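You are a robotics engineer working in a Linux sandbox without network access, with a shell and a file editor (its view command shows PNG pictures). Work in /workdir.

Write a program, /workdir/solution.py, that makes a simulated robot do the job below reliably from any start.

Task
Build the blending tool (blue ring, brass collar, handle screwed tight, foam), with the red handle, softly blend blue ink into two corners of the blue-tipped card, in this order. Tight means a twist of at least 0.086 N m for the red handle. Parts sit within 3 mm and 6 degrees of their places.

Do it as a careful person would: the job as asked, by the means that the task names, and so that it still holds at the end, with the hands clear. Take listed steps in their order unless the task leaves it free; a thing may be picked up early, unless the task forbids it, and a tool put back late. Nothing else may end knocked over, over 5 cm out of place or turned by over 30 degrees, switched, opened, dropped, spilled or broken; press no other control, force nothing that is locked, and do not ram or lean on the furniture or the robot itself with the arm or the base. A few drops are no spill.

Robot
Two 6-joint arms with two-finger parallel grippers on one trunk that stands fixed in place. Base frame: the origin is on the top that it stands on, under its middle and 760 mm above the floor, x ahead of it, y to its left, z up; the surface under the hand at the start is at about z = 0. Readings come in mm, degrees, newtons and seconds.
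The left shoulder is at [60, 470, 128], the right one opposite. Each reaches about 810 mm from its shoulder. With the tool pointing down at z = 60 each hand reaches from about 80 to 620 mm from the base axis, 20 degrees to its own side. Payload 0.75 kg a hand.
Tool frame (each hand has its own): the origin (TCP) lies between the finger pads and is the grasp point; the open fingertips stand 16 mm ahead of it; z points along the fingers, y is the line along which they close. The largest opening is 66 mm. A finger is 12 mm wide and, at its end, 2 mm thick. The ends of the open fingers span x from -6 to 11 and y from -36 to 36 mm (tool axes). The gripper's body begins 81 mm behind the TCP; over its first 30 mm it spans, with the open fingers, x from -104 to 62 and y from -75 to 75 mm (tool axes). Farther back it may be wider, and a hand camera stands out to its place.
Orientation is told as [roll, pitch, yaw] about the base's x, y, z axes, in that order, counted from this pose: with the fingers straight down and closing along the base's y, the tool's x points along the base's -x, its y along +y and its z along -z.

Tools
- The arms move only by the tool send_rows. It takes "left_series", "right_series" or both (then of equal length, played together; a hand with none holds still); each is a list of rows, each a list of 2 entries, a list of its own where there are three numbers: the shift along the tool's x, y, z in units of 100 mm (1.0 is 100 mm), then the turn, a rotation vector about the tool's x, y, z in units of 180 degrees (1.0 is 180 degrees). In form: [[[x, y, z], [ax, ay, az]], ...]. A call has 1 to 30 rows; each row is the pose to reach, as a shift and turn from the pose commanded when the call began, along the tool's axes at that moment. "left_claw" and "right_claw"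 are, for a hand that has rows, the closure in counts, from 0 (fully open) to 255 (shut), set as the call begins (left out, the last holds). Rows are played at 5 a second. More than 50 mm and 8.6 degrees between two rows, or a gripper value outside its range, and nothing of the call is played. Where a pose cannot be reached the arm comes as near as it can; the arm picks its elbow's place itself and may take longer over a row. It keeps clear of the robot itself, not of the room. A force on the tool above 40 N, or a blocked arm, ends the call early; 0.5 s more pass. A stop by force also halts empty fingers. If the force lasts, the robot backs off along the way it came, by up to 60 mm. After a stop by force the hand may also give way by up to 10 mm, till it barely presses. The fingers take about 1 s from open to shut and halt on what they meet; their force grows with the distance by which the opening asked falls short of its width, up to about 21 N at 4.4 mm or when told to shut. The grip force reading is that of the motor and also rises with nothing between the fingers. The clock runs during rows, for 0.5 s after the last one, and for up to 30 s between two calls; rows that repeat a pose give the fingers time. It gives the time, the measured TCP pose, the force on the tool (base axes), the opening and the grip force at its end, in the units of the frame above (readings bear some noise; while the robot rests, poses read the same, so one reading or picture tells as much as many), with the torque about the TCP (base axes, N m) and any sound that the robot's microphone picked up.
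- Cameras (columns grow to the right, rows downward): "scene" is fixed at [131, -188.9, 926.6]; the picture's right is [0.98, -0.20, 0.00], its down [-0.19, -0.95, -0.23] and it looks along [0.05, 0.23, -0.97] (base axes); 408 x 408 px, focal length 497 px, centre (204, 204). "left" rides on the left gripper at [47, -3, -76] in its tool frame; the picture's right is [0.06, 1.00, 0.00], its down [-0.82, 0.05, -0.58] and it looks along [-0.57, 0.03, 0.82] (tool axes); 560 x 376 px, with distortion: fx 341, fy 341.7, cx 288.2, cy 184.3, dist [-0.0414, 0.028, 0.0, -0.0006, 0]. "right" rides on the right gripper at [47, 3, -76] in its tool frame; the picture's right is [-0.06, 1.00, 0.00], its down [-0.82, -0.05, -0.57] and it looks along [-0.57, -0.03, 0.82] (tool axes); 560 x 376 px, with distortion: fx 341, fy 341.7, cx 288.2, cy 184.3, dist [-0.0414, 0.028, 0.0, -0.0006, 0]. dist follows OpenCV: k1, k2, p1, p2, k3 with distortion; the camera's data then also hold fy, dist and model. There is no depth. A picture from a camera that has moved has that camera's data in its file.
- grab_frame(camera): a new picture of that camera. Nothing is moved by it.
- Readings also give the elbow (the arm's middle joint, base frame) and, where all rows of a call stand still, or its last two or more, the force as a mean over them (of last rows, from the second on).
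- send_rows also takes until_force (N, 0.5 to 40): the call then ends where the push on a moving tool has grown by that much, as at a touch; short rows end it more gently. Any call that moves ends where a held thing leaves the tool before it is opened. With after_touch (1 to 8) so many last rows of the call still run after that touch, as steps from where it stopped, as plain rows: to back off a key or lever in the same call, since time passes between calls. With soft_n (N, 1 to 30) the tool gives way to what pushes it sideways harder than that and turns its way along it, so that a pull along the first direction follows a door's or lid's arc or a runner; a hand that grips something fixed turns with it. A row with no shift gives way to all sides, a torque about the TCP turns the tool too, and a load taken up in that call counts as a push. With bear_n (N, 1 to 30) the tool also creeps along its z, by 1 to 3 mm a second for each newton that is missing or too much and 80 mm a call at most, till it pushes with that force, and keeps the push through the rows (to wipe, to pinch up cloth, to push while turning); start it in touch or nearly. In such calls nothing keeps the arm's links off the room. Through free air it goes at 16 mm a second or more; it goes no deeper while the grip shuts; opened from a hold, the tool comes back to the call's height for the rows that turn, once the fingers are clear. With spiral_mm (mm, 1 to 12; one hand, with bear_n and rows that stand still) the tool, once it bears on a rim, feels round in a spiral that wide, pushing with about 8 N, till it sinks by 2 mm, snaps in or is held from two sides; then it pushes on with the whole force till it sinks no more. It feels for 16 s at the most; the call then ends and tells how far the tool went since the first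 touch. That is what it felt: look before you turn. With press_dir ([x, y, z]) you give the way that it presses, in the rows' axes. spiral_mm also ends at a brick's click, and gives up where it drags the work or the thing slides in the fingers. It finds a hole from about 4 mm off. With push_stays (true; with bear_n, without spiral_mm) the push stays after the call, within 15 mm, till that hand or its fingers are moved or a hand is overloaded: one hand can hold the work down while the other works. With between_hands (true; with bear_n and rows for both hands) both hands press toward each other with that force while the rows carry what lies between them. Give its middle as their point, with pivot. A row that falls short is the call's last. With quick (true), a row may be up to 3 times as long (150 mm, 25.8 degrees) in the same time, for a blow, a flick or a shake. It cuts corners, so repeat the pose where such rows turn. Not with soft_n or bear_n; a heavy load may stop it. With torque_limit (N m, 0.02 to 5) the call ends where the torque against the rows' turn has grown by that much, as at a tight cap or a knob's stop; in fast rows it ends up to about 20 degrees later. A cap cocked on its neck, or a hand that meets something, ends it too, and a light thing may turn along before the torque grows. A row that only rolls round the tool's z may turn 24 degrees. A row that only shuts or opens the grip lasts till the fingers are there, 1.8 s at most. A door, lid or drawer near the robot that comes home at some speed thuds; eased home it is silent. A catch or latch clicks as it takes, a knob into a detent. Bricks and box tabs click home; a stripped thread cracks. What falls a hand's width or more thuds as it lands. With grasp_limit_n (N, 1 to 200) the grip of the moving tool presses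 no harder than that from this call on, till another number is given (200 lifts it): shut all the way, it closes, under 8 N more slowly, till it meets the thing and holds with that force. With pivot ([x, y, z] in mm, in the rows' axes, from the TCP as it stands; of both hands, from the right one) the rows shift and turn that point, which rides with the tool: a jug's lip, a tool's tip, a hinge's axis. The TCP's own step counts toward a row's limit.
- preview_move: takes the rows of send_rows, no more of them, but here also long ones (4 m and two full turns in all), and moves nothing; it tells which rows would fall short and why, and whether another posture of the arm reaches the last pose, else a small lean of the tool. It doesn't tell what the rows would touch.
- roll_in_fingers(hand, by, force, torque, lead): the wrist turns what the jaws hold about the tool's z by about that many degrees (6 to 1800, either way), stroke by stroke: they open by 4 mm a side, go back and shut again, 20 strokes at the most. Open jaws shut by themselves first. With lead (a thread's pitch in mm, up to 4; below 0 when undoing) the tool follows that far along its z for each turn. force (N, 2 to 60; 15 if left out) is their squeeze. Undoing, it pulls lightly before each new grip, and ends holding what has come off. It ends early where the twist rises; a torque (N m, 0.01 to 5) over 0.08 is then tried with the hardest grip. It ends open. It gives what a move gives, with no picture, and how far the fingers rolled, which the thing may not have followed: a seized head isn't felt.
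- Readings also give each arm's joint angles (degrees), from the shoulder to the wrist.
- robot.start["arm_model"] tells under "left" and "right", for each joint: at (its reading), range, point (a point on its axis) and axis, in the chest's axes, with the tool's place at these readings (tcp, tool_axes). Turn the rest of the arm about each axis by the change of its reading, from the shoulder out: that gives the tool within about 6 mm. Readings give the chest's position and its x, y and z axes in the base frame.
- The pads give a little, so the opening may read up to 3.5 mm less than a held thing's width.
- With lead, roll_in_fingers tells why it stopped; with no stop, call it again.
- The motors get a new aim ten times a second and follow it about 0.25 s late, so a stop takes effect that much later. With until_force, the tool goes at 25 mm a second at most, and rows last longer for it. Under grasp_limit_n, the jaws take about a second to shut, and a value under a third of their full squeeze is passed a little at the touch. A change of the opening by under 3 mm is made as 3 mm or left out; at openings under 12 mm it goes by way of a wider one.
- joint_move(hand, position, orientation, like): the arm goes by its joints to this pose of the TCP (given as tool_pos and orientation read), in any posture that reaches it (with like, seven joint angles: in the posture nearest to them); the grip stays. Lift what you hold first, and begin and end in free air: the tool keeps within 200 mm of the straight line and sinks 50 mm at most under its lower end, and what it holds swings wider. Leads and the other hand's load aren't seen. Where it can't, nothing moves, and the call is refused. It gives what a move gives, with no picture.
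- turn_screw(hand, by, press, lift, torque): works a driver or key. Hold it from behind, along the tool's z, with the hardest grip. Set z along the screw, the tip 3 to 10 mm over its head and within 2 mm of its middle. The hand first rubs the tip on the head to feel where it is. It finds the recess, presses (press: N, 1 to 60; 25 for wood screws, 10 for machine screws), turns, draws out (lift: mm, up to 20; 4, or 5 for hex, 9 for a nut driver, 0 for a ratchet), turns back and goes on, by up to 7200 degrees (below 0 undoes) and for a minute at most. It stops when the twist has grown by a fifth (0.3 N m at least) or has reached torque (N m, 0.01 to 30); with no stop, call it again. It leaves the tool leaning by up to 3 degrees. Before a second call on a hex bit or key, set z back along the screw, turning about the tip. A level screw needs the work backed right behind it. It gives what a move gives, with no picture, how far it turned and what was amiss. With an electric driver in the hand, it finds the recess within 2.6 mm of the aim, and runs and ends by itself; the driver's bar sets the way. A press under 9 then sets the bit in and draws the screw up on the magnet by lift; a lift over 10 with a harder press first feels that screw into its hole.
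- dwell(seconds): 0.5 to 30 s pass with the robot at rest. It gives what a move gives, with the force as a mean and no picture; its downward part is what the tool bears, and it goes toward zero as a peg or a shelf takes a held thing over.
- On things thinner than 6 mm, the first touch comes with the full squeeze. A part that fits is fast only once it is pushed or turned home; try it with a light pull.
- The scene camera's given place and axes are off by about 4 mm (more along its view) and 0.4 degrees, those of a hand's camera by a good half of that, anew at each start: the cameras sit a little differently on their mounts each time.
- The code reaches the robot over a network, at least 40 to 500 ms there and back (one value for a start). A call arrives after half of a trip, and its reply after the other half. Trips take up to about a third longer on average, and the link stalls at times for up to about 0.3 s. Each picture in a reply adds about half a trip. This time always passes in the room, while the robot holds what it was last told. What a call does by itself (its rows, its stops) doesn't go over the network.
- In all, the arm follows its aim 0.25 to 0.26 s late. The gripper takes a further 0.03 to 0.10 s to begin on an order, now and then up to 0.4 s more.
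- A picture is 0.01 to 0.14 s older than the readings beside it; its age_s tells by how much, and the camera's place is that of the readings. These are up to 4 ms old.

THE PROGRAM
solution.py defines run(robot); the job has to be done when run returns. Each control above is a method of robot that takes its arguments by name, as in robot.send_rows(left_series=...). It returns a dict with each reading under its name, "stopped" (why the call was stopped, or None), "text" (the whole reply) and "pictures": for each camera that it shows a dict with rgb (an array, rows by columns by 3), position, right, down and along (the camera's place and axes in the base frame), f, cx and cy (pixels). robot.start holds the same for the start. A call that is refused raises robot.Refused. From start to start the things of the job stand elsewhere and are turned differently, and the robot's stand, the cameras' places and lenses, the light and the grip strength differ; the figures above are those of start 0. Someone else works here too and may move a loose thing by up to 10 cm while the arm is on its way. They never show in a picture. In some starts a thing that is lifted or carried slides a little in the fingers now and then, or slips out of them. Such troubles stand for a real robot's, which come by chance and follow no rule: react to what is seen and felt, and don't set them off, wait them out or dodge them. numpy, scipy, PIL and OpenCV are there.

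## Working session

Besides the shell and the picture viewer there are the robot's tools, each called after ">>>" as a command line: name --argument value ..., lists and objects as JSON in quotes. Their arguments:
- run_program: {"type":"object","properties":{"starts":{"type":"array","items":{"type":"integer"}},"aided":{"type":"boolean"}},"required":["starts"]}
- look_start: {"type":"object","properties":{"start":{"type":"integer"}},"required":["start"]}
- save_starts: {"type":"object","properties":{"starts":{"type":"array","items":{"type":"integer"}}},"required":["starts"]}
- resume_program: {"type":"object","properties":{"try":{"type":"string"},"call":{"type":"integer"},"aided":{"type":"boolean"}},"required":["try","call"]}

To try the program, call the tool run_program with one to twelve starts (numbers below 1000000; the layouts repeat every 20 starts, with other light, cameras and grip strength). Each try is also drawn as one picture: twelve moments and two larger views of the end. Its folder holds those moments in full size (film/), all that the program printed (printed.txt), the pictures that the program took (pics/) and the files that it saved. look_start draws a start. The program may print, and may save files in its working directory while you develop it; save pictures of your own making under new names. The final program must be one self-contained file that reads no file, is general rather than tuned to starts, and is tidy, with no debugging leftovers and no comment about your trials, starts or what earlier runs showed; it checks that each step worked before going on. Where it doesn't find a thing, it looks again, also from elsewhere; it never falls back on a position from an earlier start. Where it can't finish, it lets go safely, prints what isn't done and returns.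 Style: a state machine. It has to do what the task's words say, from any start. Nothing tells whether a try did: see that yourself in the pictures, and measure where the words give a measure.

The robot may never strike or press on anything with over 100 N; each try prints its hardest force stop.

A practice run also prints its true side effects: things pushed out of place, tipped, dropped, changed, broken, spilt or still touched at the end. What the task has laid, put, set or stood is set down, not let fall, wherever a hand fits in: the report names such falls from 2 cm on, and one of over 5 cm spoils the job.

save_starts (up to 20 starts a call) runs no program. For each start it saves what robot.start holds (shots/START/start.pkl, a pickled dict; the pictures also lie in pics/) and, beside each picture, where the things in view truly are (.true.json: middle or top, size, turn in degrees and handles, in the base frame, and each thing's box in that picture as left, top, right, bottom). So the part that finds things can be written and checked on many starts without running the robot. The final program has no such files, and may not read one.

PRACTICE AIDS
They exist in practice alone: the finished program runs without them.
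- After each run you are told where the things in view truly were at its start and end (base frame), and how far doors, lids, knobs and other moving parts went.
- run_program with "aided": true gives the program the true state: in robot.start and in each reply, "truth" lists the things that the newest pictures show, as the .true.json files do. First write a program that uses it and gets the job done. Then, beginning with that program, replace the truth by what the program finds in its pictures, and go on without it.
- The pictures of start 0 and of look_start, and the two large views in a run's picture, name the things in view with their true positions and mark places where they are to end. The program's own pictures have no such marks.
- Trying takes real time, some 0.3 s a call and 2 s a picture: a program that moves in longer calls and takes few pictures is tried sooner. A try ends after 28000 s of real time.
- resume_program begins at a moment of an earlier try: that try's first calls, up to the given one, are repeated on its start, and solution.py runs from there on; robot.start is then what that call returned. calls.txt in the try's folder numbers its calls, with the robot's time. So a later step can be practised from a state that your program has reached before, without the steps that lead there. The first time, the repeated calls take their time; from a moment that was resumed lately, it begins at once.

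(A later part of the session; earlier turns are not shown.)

View /workdir/tmp/a.png

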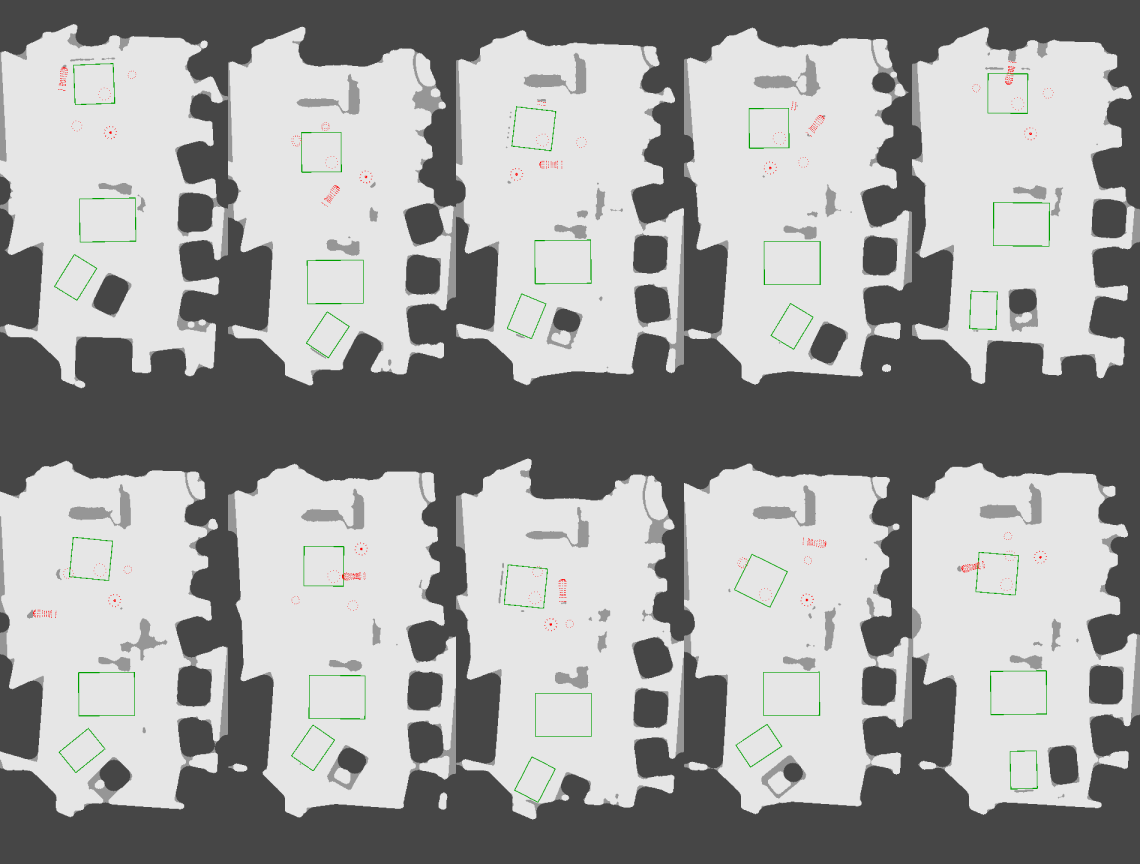

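```bash
cd /workdir && ls && wc -l src/*.py dev/ck.py && cat src/10_geom.py src/20_arm.py src/25_body.py
```

```text
__pycache__
dev
pics
runs
shots
solution.py
src
start0
tmp
  132 src/10_geom.py
  216 src/20_arm.py
   25 src/25_body.py
  221 src/30_calib.py
  219 src/40_fit.py
   97 src/45_parts.py
  163 src/50_room.py
  273 src/60_hand.py
   47 src/70_grasp.py
  474 src/80_job.py
   69 dev/ck.py
 1936 total
import collections
import enum
import functools
import math

import cv2
import numpy as np
from scipy.spatial.transform import Rotation

UP = np.array([0.0, 0.0, 1.0])
TOOL_DOWN = np.diag([-1.0, 1.0, -1.0])


class Trouble(Exception):
    """A step did not work; the state machine decides what comes next."""


# ---------------------------------------------------------------- geometry

def unit(v):
    v = np.asarray(v, float)
    return v / np.linalg.norm(v)


def norm(v):
    return float(np.linalg.norm(v))


def turn(w):
    """Rotation matrix of a rotation vector (radians)."""
    return cv2.Rodrigues(np.asarray(w, float))[0]


def turn_of(R):
    """Rotation vector (radians) of a rotation matrix."""
    return Rotation.from_matrix(R).as_rotvec()


def nearest_rotation(M):
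    u, _, v = np.linalg.svd(np.asarray(M, float))
    return u @ v


def heading(deg):
    return np.array([math.cos(math.radians(deg)), math.sin(math.radians(deg)), 0.0])


def bearing(v):
    return math.degrees(math.atan2(v[1], v[0]))


def angle_between(a, b):
    return math.degrees(math.acos(np.clip(unit(a) @ unit(b), -1, 1)))


def turn_onto(a, b, share=1.0):
    """The shortest turn that brings the direction a onto b, or a share of it."""
    return turn(unit(np.cross(a, b) + 1e-12) * math.radians(angle_between(a, b)) * share)


def at_height(p, z):
    return np.array([p[0], p[1], z], float)


def gap_of(sideways, upward):
    """The signed distance from a box, given the distances beyond two of its faces."""
    return np.hypot(np.maximum(sideways, 0), np.maximum(upward, 0)) + np.minimum(np.maximum(sideways, upward), 0)


def tool_pose(yaw, lean=0.0):
    """Fingers down, camera looking toward `yaw`; a positive lean lowers the camera's side."""
    return turn(UP * math.radians(yaw)) @ turn([0, -math.radians(lean), 0]) @ TOOL_DOWN


def read_rotation(angles):
    return Rotation.from_euler("xyz", angles, degrees=True).as_matrix() @ TOOL_DOWN


def picture_axes(picture):
    return nearest_rotation(np.array([picture["right"], picture["down"], picture["along"]]).T)


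def blur(image, sigma):
    return cv2.GaussianBlur(image, (0, 0), sigma)


class Camera:
    """A picture together with the place and the axes (right, down, along) it was taken from."""

    def __init__(self, picture, p, R):
        self.picture, self.rgb, self.p, self.R = picture, picture["rgb"], p, R
        f = picture["f"]
        self.K = np.array([[f, 0, picture["cx"]], [0, picture.get("fy", f), picture["cy"]], [0, 0, 1.0]])
        self.dist = np.array(picture.get("dist", np.zeros(5)), float)

    def project(self, points):
        X = (np.asarray(points, float) - self.p) @ self.R
        depth = np.maximum(X[..., 2], 1e-3)
        x, y = np.clip(X[..., 0] / depth, -2, 2), np.clip(X[..., 1] / depth, -2, 2)
        r = x * x + y * y
        k1, k2, p1, p2, k3 = self.dist
        gain = 1 + r * (k1 + r * (k2 + r * k3))
        u = x * gain + 2 * p1 * x * y + p2 * (r + 2 * x * x)
        v = y * gain + p1 * (r + 2 * y * y) + 2 * p2 * x * y
        return np.stack([self.K[0, 0] * u + self.K[0, 2], self.K[1, 1] * v + self.K[1, 2]], -1)

    def ray(self, uv):
        uv = np.asarray(uv, float)
        flat = cv2.undistortPoints(uv.reshape(-1, 1, 2), self.K, self.dist).reshape(-1, 2)
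        return (np.c_[flat, np.ones(len(flat))] @ self.R.T).reshape(uv.shape[:-1] + (3,))

    def hit(self, uv, z):
        """Where the rays through these pixels meet the level z."""
        d = self.ray(uv)
        return self.p + d * ((z - self.p[2]) / np.minimum(d[..., 2], -1e-3))[..., None]

    def inside(self, uv, margin=0):
        h, w = self.rgb.shape[:2]
        u, v = uv[..., 0], uv[..., 1]
        return (u >= margin) & (u <= w - 1 - margin) & (v >= margin) & (v <= h - 1 - margin)

    def scale(self, point):
        """Pixels to the millimetre at that point."""
        return self.K[0, 0] / max((point - self.p) @ self.R[:, 2], 1.0)


def sample(image, uv):
    uv = np.asarray(uv, np.float32)
    grid = uv.reshape(-1, uv.shape[-2], 2)
    out = cv2.remap(image, grid[..., 0], grid[..., 1], cv2.INTER_LINEAR, borderMode=cv2.BORDER_REPLICATE)
    return out.reshape(uv.shape[:-1] + image.shape[2:])


# ---------------------------------------------------------------- the arms

class Chain:
    """The nominal kinematics of one arm."""
    JOINTS = [0, 1, 3, 4, 5, 6]

    def __init__(self, start, hand):
        model, chest = start["arm_model"][hand], np.array(start["chest position"])
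        self.home = np.radians(model["at"])[self.JOINTS]
        self.limits = np.radians(model["range"])[self.JOINTS]
        self.points = np.array(model["point"])[self.JOINTS] + chest
        self.axes = np.array([unit(model["axis"][j]) for j in self.JOINTS])
        self.tcp = np.array(model["tcp"]) + chest
        self.tool = nearest_rotation(np.array(model["tool_axes"]).T)

    def links(self, q):
        R, t, points, axes = np.eye(3), np.zeros(3), [], []
        for point, axis, angle in zip(self.points, self.axes, q - self.home):
            points.append(R @ point + t)
            axes.append(R @ axis)
            step = turn(axis * angle)
            t, R = t + R @ (point - step @ point), R @ step
        return R @ self.tcp + t, R @ self.tool, np.array(points), np.array(axes)

    def forward(self, q):
        return self.links(q)[:2]

    def jacobian(self, q):
        p, _, points, axes = self.links(q)
        return np.vstack([np.cross(axes, p - points).T, axes.T])

    def inverse(self, p, R, q):
        """Joint angles for a pose, searched from q; None if it is not reached."""
        q = np.array(q, float)
        for _ in range(40):
            now, axes_now, points, axes = self.links(q)
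            error = np.r_[p - now, 200 * turn_of(R @ axes_now.T)]
            if np.abs(error).max() < 0.005:
                return q
            J = np.vstack([np.cross(axes, now - points).T, 200 * axes.T])
            step = np.linalg.solve(J.T @ J + np.eye(6), J.T @ error)
            q += step * min(1.0, 0.3 / np.abs(step).max())
        return None


class Arm:
    """One arm, moved in true coordinates.

    `error` holds what the calibration found: the shift and turn of the arm's foot, the zero
    of each joint, and the shift and turn of the camera on its mount. Friction lets a joint
    trail its aim, so the aim is set ahead by the lag that the joint showed in that direction.
    """
    PLAY = np.radians([0.15, 0.8, 0.35, 0.18, 0.2, 0.2])
    ERROR_SPREAD = np.r_[10, 10, 3, np.radians([0.5, 0.5, 0.5, 1, 1, 1.5, 3, 3, 4]),
                         2, 2, 2, np.radians([0.3, 0.3, 0.3])]

    def __init__(self, robot, hand):
        self.robot, self.hand = robot, hand
        self.side = 1 if hand == "left" else -1
        self.chain = Chain(robot.start, hand)
        self.shoulder = self.chain.points[1]
        self.error = np.zeros(18)
        self.q = self.chain.home.copy()
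        self.read(robot.start)
        self.aim = self.q.copy()
        self.lag = np.array([-self.PLAY, self.PLAY])
        picture = robot.start["pictures"][hand]
        p, R = self.chain.forward(self.q)
        self.mount = R.T @ (picture["position"] - p), R.T @ picture_axes(picture)

    def read(self, reply):
        self.reply = reply
        rough = np.radians(reply[self.hand + "_joint angles"])[Chain.JOINTS]
        q = self.chain.inverse(np.array(reply[self.hand + "_tool_pos"]),
                               read_rotation(reply[self.hand + "_orientation"]), rough)
        self.q = rough if q is None or np.abs(q - rough).max() > 0.01 else q
        self.width = reply[self.hand + "_width"]

    def snap(self):
        """A picture of the hand's camera; its place also tells where the joints have come to rest."""
        picture = self.robot.grab_frame(camera=self.hand)["pictures"][self.hand]
        R = picture_axes(picture) @ self.mount[1].T
        q = self.chain.inverse(picture["position"] - R @ self.mount[0], R, self.q)
        self.q = self.q if q is None else q
        return picture

    def pose(self, q=None, error=None):
        """The true place and axes of the tool."""
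        error = self.error if error is None else error
        p, R = self.chain.forward((self.q if q is None else q) + error[6:12])
        foot, lean = self.chain.points[0], turn(error[3:6])
        return lean @ (p - foot) + foot + error[:3], lean @ R

    def camera_pose(self, q, error=None):
        error = self.error if error is None else error
        p, R = self.pose(q, error)
        return p + R @ (self.mount[0] + error[12:15]), R @ turn(error[15:]) @ self.mount[1]

    def solve(self, p, R, near):
        """Joint readings at which the tool truly has that pose, or None."""
        foot, lean = self.chain.points[0], turn(self.error[3:6])
        q = self.chain.inverse(lean.T @ (p - foot - self.error[:3]) + foot, lean.T @ R, near + self.error[6:12])
        return None if q is None else q - self.error[6:12]

    def leeway(self, q):
        """Degrees from the nearest joint limit; a stretched elbow counts as one."""
        limits = self.chain.limits
        return math.degrees(min((q - limits[:, 0]).min(), (limits[:, 1] - q).min(), q[2] - math.radians(14)))

    def posture(self, p, R):
        """The joint readings for a pose with the elbow up and the wrist unflipped, or None."""
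        away = at_height(p - 200 * R[:, 2] - self.shoulder, 0)
        swing = math.radians(bearing(away)) * self.chain.axes[0][2]
        q = np.array([swing, 0.0, math.radians(90), 0.0, math.radians(90), 0.0])
        _, upright, _, axes = self.chain.links(q)
        tipped = turn(np.cross(upright[:, 2], R[:, 2])) @ upright
        q[5] = turn_of(R @ tipped.T) @ axes[5]
        q = self.solve(p, R, q)
        if q is None:
            return None
        q[5] = (q[5] + math.pi) % (2 * math.pi) - math.pi
        return q if self.leeway(q) > 3 and q[4] > math.radians(8) else None

    def line(self, p, R, step=30.0, degrees=7.0, start=None):
        """Joint waypoints along a straight line to a pose; the wrist rolls the way its range allows."""
        q = self.q if start is None else start
        p0, R0 = self.pose(q)
        goal = self.posture(p, R)
        if goal is None:
            raise Trouble(f"the {self.hand} hand cannot reach {np.round(p)}")
        roll = goal[5] - q[5]
        unrolled = self.pose(goal - np.eye(6)[5] * roll)[1]
        w = turn_of(unrolled @ R0.T)
        spin = turn_of(unrolled.T @ self.pose(goal - np.eye(6)[5] * roll + np.eye(6)[5] * 0.1)[1]) * 10 * roll
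        total = max(norm(w + R0 @ spin), norm(w + R @ spin))
        n = max(1, math.ceil(max(norm(p - p0) / step, math.degrees(total) / degrees)))
        path = []
        for k in range(1, n + 1):
            q = self.solve(p0 + (p - p0) * k / n, turn(w * k / n) @ R0 @ turn(spin * k / n), q)
            if q is None or self.leeway(q) < 1.5:
                raise Trouble(f"the {self.hand} hand has no way to {np.round(p)}")
            path.append(q)
        return path

    def send(self, aims, rest=3, **options):
        """Play joint aims as rows, splitting steps that are too long for one row."""
        fine, last = [], self.aim
        for aim in aims:
            (p0, R0), (p1, R1) = self.chain.forward(last), self.chain.forward(aim)
            swing = max(norm(turn_of(R0.T @ R1)), abs(aim[5] - last[5]) - np.abs(aim - last)[:5].sum())
            n = math.ceil(max(norm(p1 - p0) / 46, math.degrees(swing) / 8.2, 1))
            fine += [last + (aim - last) * k / n for k in range(1, n + 1)]
            last = aim
        fine += [last] * rest
        for first in range(0, len(fine), 20):
            p0, R0 = self.chain.forward(self.aim)
            poses = [self.chain.forward(aim) for aim in fine[first:first + 20]]
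            rows = [[(R0.T @ (p - p0) / 100).tolist(), (turn_of(R0.T @ R) / math.pi).tolist()] for p, R in poses]
            self.read(self.robot.send_rows(**{self.hand + "_series": rows}, **options))
            self.aim = fine[first:first + 20][-1].copy()
            if self.reply["stopped"]:
                self.aim = self.q.copy()
                raise Trouble(f"the {self.hand} hand was stopped: {self.reply['stopped']}")

    def follow(self, path, free=True, rest=3):
        """Run along joint waypoints, leading each joint by its lag."""
        aims, last, lead, way = [], self.q, self.aim - self.q, np.zeros(6)
        for q in path:
            step = q - last
            way = np.where(np.abs(step) > 3e-4, np.sign(step), way)
            lead = np.where(way > 0, self.lag[1], np.where(way < 0, self.lag[0], lead))
            aims.append(q + lead)
            last = q
        before = self.q
        self.send(aims, rest)
        if free:
            self.learn_lag(way, self.q - before)

    def learn_lag(self, way, moved):
        seen = self.aim - self.q
        for j in np.nonzero((way != 0) & (np.abs(moved) > 0.002))[0]:
            k = int(way[j] > 0)
            change = np.clip(seen[j] - self.lag[k, j], -0.01, 0.01)
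            self.lag[k, j] += 0.4 * change
            self.lag[1 - k, j] += 0.1 * change

    def move(self, p, R, step=30.0, degrees=7.0):
        self.follow(self.line(np.asarray(p, float), R, step, degrees))

    def miss(self, p, R, point=np.zeros(3)):
        """By how much a point of the tool misses its goal: sideways, in height, and in degrees."""
        now, axes = self.pose()
        d = now + axes @ point - p - R @ point
        return norm(d[:2]), d[2], math.degrees(norm(turn_of(axes @ R.T)))

    def settle(self, p, R, side=0.5, height=1.0, point=np.zeros(3), tries=10):
        """Nudge the joints till the tool's point is within these millimetres of its goal."""
        goal = self.solve(np.asarray(p, float), R, self.q)
        for _ in range(tries):
            lateral, vertical, degrees = self.miss(p, R, point)
            if goal is None or (lateral <= side and abs(vertical) <= height and degrees < 1.0):
                break
            want = goal - self.q
            lever = np.maximum(np.linalg.norm(self.chain.jacobian(self.q)[:3], axis=0), 30)
            act = np.abs(want) * lever > 0.4 * side
            lead = self.aim - self.q
            middle, half = self.lag.mean(0), 0.4 * (self.lag[1] - self.lag[0])
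            lead = np.where(want > 0, np.maximum(lead, middle + half), np.minimum(lead, middle - half))
            self.send([np.where(act, goal + lead, self.aim)])
        lateral, vertical, _ = self.miss(p, R, point)
        return lateral <= side and abs(vertical) <= height

    def claw(self, counts, rest=4, **options):
        self.send([self.aim], rest, **{self.hand + "_claw": int(counts)}, **options)



# ---------------------------------------------------------------- the room that a hand takes up

def hand_boxes(width):
    """The hand as boxes in its tool frame: lowest and highest x, y, z of each."""
    w = width / 2
    boxes = [((-38, -77, -112), (28, 77, -75)), ((28, -22, -112), (64, 22, -70)),
             ((-120, -30, -145), (-38, 30, -92)), ((-38, -38, -215), (38, 38, -112))]
    for z0, z1, x0, x1, thick in ((8, 16, -5, 10, 4), (-8, 8, -12, 13, 11), (-24, -8, -19, 17, 20),
                                  (-40, -24, -26, 20, 28), (-75, -40, -36, 26, 40)):
        boxes += [((x0, w, z0), (x1, w + thick, z1)), ((x0, -w - thick, z0), (x1, -w, z1))]
    return np.array(boxes, float)


@functools.lru_cache(None)
def hand_points(width):
    """Points all over the boxes of the hand, closer together at the fingertips."""
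    points = []
    for low, high in hand_boxes(width):
        pitch = 4.0 if high[2] > 10 else 14.0
        ticks = [np.linspace(a, b, 1 + math.ceil((b - a) / pitch)) for a, b in zip(low, high)]
        grid = np.stack(np.meshgrid(*ticks), -1).reshape(-1, 3)
        points.append(grid[((grid == low) | (grid == high)).any(1)])
    return np.concatenate(points)
```

```bash
cd /workdir && cat src/60_hand.py src/70_grasp.py
```

```text
# ---------------------------------------------------------------- a hand at work

ROLL = np.radians([0, 0, 0, 0, 0, 1.0])


class Grip:
    """A part in the fingers: its foot and its axis in the tool's frame, and the opening that holds it."""

    def __init__(self, part, fit, tool, width):
        p, R = tool
        self.part, self.foot, self.axis, self.width = part, R.T @ (fit.foot - p), R.T @ fit.axis, width

    def fit(self, p, R):
        return Fit(p + R @ self.foot, R @ self.axis)

    def upright(self, R, share=1.0):
        """The tool's axes, turned from R so that the part stands upright."""
        return turn_onto(R @ self.axis, UP, share) @ R


class Hand(Arm):
    """An arm that knows the room and what it holds."""

    def __init__(self, robot, hand, room):
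        super().__init__(robot, hand)
        self.room, self.grip, self.parked = room, None, False

    def send(self, aims, rest=3, **options):
        self.parked = False
        super().send(aims, rest, **options)
        if self.grip and self.width < self.grip.width / 2:
            raise Trouble(f"the {self.grip.part.name} has left the {self.hand} hand")

    def open(self, width):
        self.grip = None
        self.claw(round(255 * max(0.0, 1 - width / 66)))

    def shut(self):
        self.claw(255, 6)

    def relax(self):
        """Stop pushing: aim where the joints are."""
        self.send([self.q + self.lag.mean(0)], 1)

    def shoot(self, hide_load=True):
        shot = Shot(self.snap(), self, self.q.copy(), self.width)
        if self.grip and hide_load:
            shot.hide(self.grip.part.shape.skin(self.grip.fit(*shot.tool), 1.5))
        return shot

    def body(self, p, R, width=None):
        """Points on the hand and its load, were the tool at that pose."""
        points = p + hand_points(round(width or self.width)) @ R.T
        return np.r_[points, self.grip.part.shape.skin(self.grip.fit(p, R))] if self.grip else points

    def rolled(self, p, R, degrees):
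        """The axes R, turned about the fingers so that the last joint reads that angle."""
        for start in (0, 90):
            Q = R @ turn([0, 0, math.radians(start)])
            q = self.posture(p, Q)
            if q is not None:
                return Q @ turn([0, 0, math.radians(degrees) - q[5]])
        raise Trouble(f"the {self.hand} hand cannot reach {np.round(p)}")

    def effort(self, *poses):
        """How awkward the poses are for the arm, from 0 up; infinite if one is out of reach."""
        postures = [self.posture(p, R) for p, R in poses]
        if any(q is None for q in postures):
            return math.inf
        return max(max(0.0, 25 - self.leeway(q)) / 3 + abs(q[5] - self.q[5]) / 2 for q in postures)

    def within_reach(self, p, R):
        for _ in range(30):
            if self.posture(p, R) is not None:
                break
            p = p + 5 * unit(at_height(self.shoulder - p, 0))
        return p

    def route(self, p, R, height, detour):
        """Joint waypoints up, across and down to a pose, and those of the way across."""
        now, axes = self.pose()
        start = self.within_reach(at_height(now, height), axes) if now[2] < height - 3 else None
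        end = self.within_reach(at_height(p, height), R) if p[2] < height - 3 else None
        aside = at_height([max(now[0], p[0], 240), (now[1] + p[1]) / 2 + 40 * self.side], max(now[2], height))
        stops = ([(start, axes, 0)] * (start is not None) + [(aside, axes, 1), (aside, R, 1)] * detour
                 + [(end, R, 1)] * (end is not None) + [(p, R, end is None)])
        path, across = [self.q], []
        for place, turned, sideways in stops:
            leg = self.line(place, turned, *((14.0, 6.0) if self.grip else (30.0, 7.5)), start=path[-1])
            path, across = path + leg + leg[-1:], across + (path[-1:] + leg) * sideways
        return path[1:-1], across

    def travel(self, p, R):
        """Go to a pose, no higher over the table than it takes to pass everything."""
        best = -math.inf, None
        for detour in (False, True):
            for height in range(45, 240, 15):
                try:
                    path, across = self.route(np.asarray(p, float), R, height, detour)
                except Trouble:
                    continue
                clouds = [self.body(*self.pose(q)) for q in across]
                gap = min(min(self.room.gap(points), points[:, 2].min() - 10) for points in clouds)
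                if gap > 10:
                    return self.follow(path)
                best = max(best, (gap, path), key=lambda entry: entry[0])
        if best[0] < 0:
            raise Trouble(f"the {self.hand} hand has no free way to {np.round(p)}")
        return self.follow(best[1])

    def back_off(self, distance):
        """Draw the fingers back along their length."""
        p, R = self.pose()
        self.move(self.within_reach(p - distance * R[:, 2], R), R, step=8)

    def park(self):
        if not self.parked:
            self.travel([300, 480 * self.side, 280], tool_pose(0))
        self.parked = True

    def sink(self, p, R, step=1.5):
        """Feel the way straight down to a pose; tells whether the tool came to rest on something first."""
        heights = [self.pose()[0][2]]
        for z in np.linspace(heights[0], p[2], 1 + max(1, math.ceil((heights[0] - p[2]) / step)))[1:]:
            self.follow([self.solve(at_height(p, z), R, self.q)], free=False, rest=1)
            heights.append(self.pose()[0][2])
            if heights[-1] > z + 2.8 and len(heights) > 2 and heights[-3] - heights[-1] < 0.6 * step:
                return True
        return False

    # ------------------------------------------------------------ looking

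    def view_pose(self, point, R, distance, off_axis):
        """Where the tool must be for its camera to see a point that many degrees off the fingers' direction."""
        way = R @ [-math.sin(math.radians(off_axis)), 0, math.cos(math.radians(off_axis))]
        return point - distance * way - R @ self.mount[0]

    def views(self, point, distance, off_axis, first_yaw):
        """The reachable, free poses from which to look at a point, by their yaw."""
        views = {}
        for yaw in range(first_yaw, first_yaw + 360, 30):
            R = tool_pose(yaw)
            for extra in (0, 25, 50, 80):
                p = self.view_pose(point, R, distance + extra, off_axis)
                if self.room.gap(self.body(p, R)) > 10:
                    views[yaw] = self.effort((p, R)) + extra / 40, p, R
                    break
        return {yaw: view for yaw, view in views.items() if view[0] < math.inf}

    def look_at(self, point, height, attempt=0):
        """Shots of a thing of that height from two sides; each attempt takes other sides."""
        distance, off_axis = (225, 45) if self.grip else (165 + height / 2, 24 + height / 10)
        views = (self.views(at_height(point, 0.4 * height), distance + 20 * attempt, off_axis, 10 * attempt)
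                 or self.views(at_height(point, 0.4 * height), 280, 48, 0))
        if not views:
            raise Trouble(f"the {self.hand} hand cannot look at {np.round(point)}")
        order = sorted(views, key=lambda yaw: views[yaw][0])
        first = order[4 * attempt % len(order)]
        second = min(order, key=lambda yaw: views[yaw][0] - 8 * abs(math.sin(math.radians(yaw - first))))
        shots = []
        for yaw in (first, second):
            self.travel(*views[yaw][1:])
            shots.append(self.shoot())
        return shots

    def check_grip(self, shot):
        """Measure in a shot how the part sits in the fingers."""
        part, guess = self.grip.part, self.grip.fit(*shot.tool)
        free = refine([shot], part.shape, guess, (4, 3, 2, 1.5, 1, 0.7, 0.5), (3, 3, 10), part.border)
        held = refine([shot], part.shape, guess, (2, 1.5, 1, 0.7, 0.5), (2, 0.1, 0.01), part.border)
        fit = free if free.support > held.support + 0.12 else held
        trace("grip", part.name, self.grip.foot, self.grip.axis, *[(Grip(part, f, shot.tool, 0).foot, Grip(part, f, shot.tool, 0).axis, round(float(f.support), 2)) for f in (held, free)], self.width, fits=(shot, part, fit))
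        if fit.support < 0.3:
            raise Trouble(f"the {part.name} does not sit in the fingers as it should")
        self.grip = Grip(part, fit, shot.tool, self.width)

    # ------------------------------------------------------------ taking and putting down

    def choose_grasp(self, part, options):
        """The best of several (cost, place, axes, opening), or None."""
        best = -90.0, None
        for cost, p, R, width in options:
            points = self.body(p, R, width)
            score = self.room.ease(points, part) - cost - 200 * (points[:, 2].min() < -1.0)
            if score > best[0]:
                score -= self.effort((p, R), (p - 40 * R[:, 2], R), (p + 50 * UP, R))
                best = max(best, (score, (p, R, width)), key=lambda entry: entry[0])
        trace("grasp", part.name, best[0], best[1] and (best[1][0], best[1][1][:, 2], best[1][2]))
        return best[1]

    def take(self, part, fit, grasp, stand_off, widths):
        """Close the fingers on a part, after a last look from `stand_off` mm before the grasp."""
        p, R, width = grasp
        self.open(width)
        before = p - stand_off * R[:, 2]
        self.travel(before, R)
        self.settle(before, R, 0.7, 2.0, tries=4)
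        shot = self.shoot()
        seen = refine([shot], part.shape, fit, (3, 2, 1.5, 1, 0.7, 0.5), (3, 0.1, 0.01), part.border)
        trace("last look", part.name, seen.foot - fit.foot, seen.support, fits=(shot, part, seen))
        if seen.support < 0.4 or norm(seen.foot - fit.foot) > 4:
            raise Trouble(f"the {part.name} is no longer where it was")
        p = p + seen.foot - fit.foot
        self.move(p, R, step=5)
        self.settle(p, R, 0.7, 1.0, tries=3)
        trace("at", np.array(self.miss(p, R)))
        if self.miss(p, R)[1] > 4:
            raise Trouble(f"the fingers came to rest short of the {part.name}")
        self.shut()
        trace("width", self.width)
        if not widths[0] < self.width < widths[1]:
            raise Trouble(f"the fingers did not close on the {part.name} as they should")
        del self.room.fits[part]
        self.grip = Grip(part, seen, self.pose(), self.width)
        self.grip.foot[1] = 0.0

    def lift(self, distance):
        p, R = self.pose()
        self.move(self.within_reach(p + distance * UP, R), R, step=7)

    def resting_poses(self, spot):
        """Poses that put the held part on a spot, as nearly upright as the table lets the hand lean."""
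        for yaw in range(0, 360, 30):
            for share in np.linspace(1, 0, 21):
                R = self.grip.upright(tool_pose(yaw), share)
                skin = self.grip.part.shape.skin(self.grip.fit(np.zeros(3), R))
                p = spot - at_height(skin.mean(0), skin[:, 2].min())
                points = hand_points(round(self.width))
                if ((p + points @ R.T)[:, 2] > np.where(points[:, 2] > -8, 0.5, 8.0)).all():
                    yield p, R
                    break

    def free_spots(self, near, hands):
        """Bare places near a point that these hands reach, the best first."""
        ranked = []
        for x in range(140, 440, 20):
            for y in range(-380, 460, 20):
                spot = np.array([x, y, 0.0])
                reaches = [norm((spot - hand.shoulder)[:2]) for hand in hands]
                if 200 < min(reaches) and max(reaches) < 555:
                    gap = min(self.room.gap(spot[None]), self.room.places[CARD].beyond(spot) if CARD in self.room.places else 99)
                    ranked.append((min(gap, 55) - norm((spot - near)[:2]) / 12 - max(0, 190 - math.hypot(x, y)), spot))
        return [spot for _, spot in sorted(ranked, key=lambda entry: -entry[0])[:10]]

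    def put_down(self, near=None, also=None, unsure=3.0):
        """Set the held part on a free spot; `unsure` is how much lower than thought it may hang."""
        best = -math.inf, None
        for rank, spot in enumerate(self.free_spots(self.pose()[0] if near is None else near, [self, also or self])):
            for p, R in self.resting_poses(spot):
                score = self.room.ease(self.body(p, R, self.width + 20)) - rank
                if score > best[0]:
                    score -= self.effort((p, R), (p + 45 * UP, R), (p - 45 * R[:, 2], R))
                    best = max(best, (score, (p, R)), key=lambda entry: entry[0])
        if best[1] is None:
            raise Trouble(f"there is no free place for the {self.grip.part.name}")
        p, R = best[1]
        trace("put", self.grip.part.name, best[0], p, R[:, 2], "tilt", self.grip.fit(p, R).tilt)
        self.travel(p + (unsure + 15) * UP, R)
        self.move(p + unsure * UP, R, step=4)
        touched = self.sink(p - 7 * UP, R, 1.5 if unsure < 10 else 2.5)
        trace("sunk", touched, np.array(self.miss(p, R)))
        self.let_go(self.width + 18)

    def let_go(self, width):
        """Open the fingers on a part that rests, and leave it."""
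        part, fit = self.grip.part, self.grip.fit(*self.pose())
        top = (self.grip.foot + part.shape.height * self.grip.axis)[2]
        self.relax()
        self.open(width)
        self.back_off(26 - min(top, 0.0))
        self.room.note(part, fit)


# ---------------------------------------------------------------- ways to grasp the parts

def disc_grasps(part, fit):
    """Grasps across a level diameter, with the fingers as nearly along the axis as there is room for."""
    axis = fit.axis if fit.axis[2] >= 0 else -fit.axis
    middle, on_rim = fit.at(min(part.shape.height, HEAD_TOP) / 2), fit.tilt > 60
    if fit.tilt < 1:
        ways = [(0.0, tool_pose(yaw)) for yaw in range(0, 360, 15)]
    else:
        leans = [0.0] if on_rim else np.linspace(min(fit.tilt, 42), 0, 4)
        ways = [((leans[0] - lean) / 2, tool_pose(bearing(axis) + 90 * (1 + side), side * lean))
                for lean in leans for side in (-1, 1)]
    points = [(0, 3, 13.5), (8, 3, 14.5)]
    if on_rim:
        points = [(abs(x - 2.5) + 2 * (z - 11), x, z) for x in (-1, 1, 2.5, 4, 6) for z in (11, 13)]
    for cost, R in ways:
        for more, x, z in points:
            for play in (14, 8):
                yield cost + more + 14 - play, middle - R @ [x, 0, z], R, 2 * part.shape.radius + play


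def lying_grasps(part, fit):
    """Slanting grasps on the lying handle or tool, from which the wrist can stand it up."""
    point = fit.at(43.0 if part is HANDLE else part.shape.height - HANDLE.shape.height + 8)
    rise = math.degrees(math.asin(fit.axis[2]))
    for side, most, leans in ((-1, 68, (20, 25, 30, 35, 40)), (1, 48, (30, 36, 42, 47))):
        for lean in leans:
            left = 90 - lean - rise
            for askew in (0, -9, 9) if left <= most else ():
                R = tool_pose(bearing(fit.axis) + 90 * (1 + side) + askew, side * lean)
                for depth in (9.5, 11.0):
                    p = point - R @ [3, 0, depth]
                    p[2] = max(p[2], -(hand_points(34) @ R.T)[:, 2].min() - 0.5)
                    yield abs(askew) + max(0, left + 8 - most) + 4 * (depth - 9.5) + 3 * (side > 0), p, R, 34


def ferrule_point(part, fit):
    """Where the tool's middle goes for the fingertips to hold the upright handle just above its foot."""
    return fit.at(part.shape.height - HANDLE.shape.height + 19.0)


def upright_grasps(part, fit):
    for yaw in range(0, 360, 30):
        R = tool_pose(yaw)
        yield 0.0, ferrule_point(part, fit) - R @ [1.0, 0, 0], R, 34
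```

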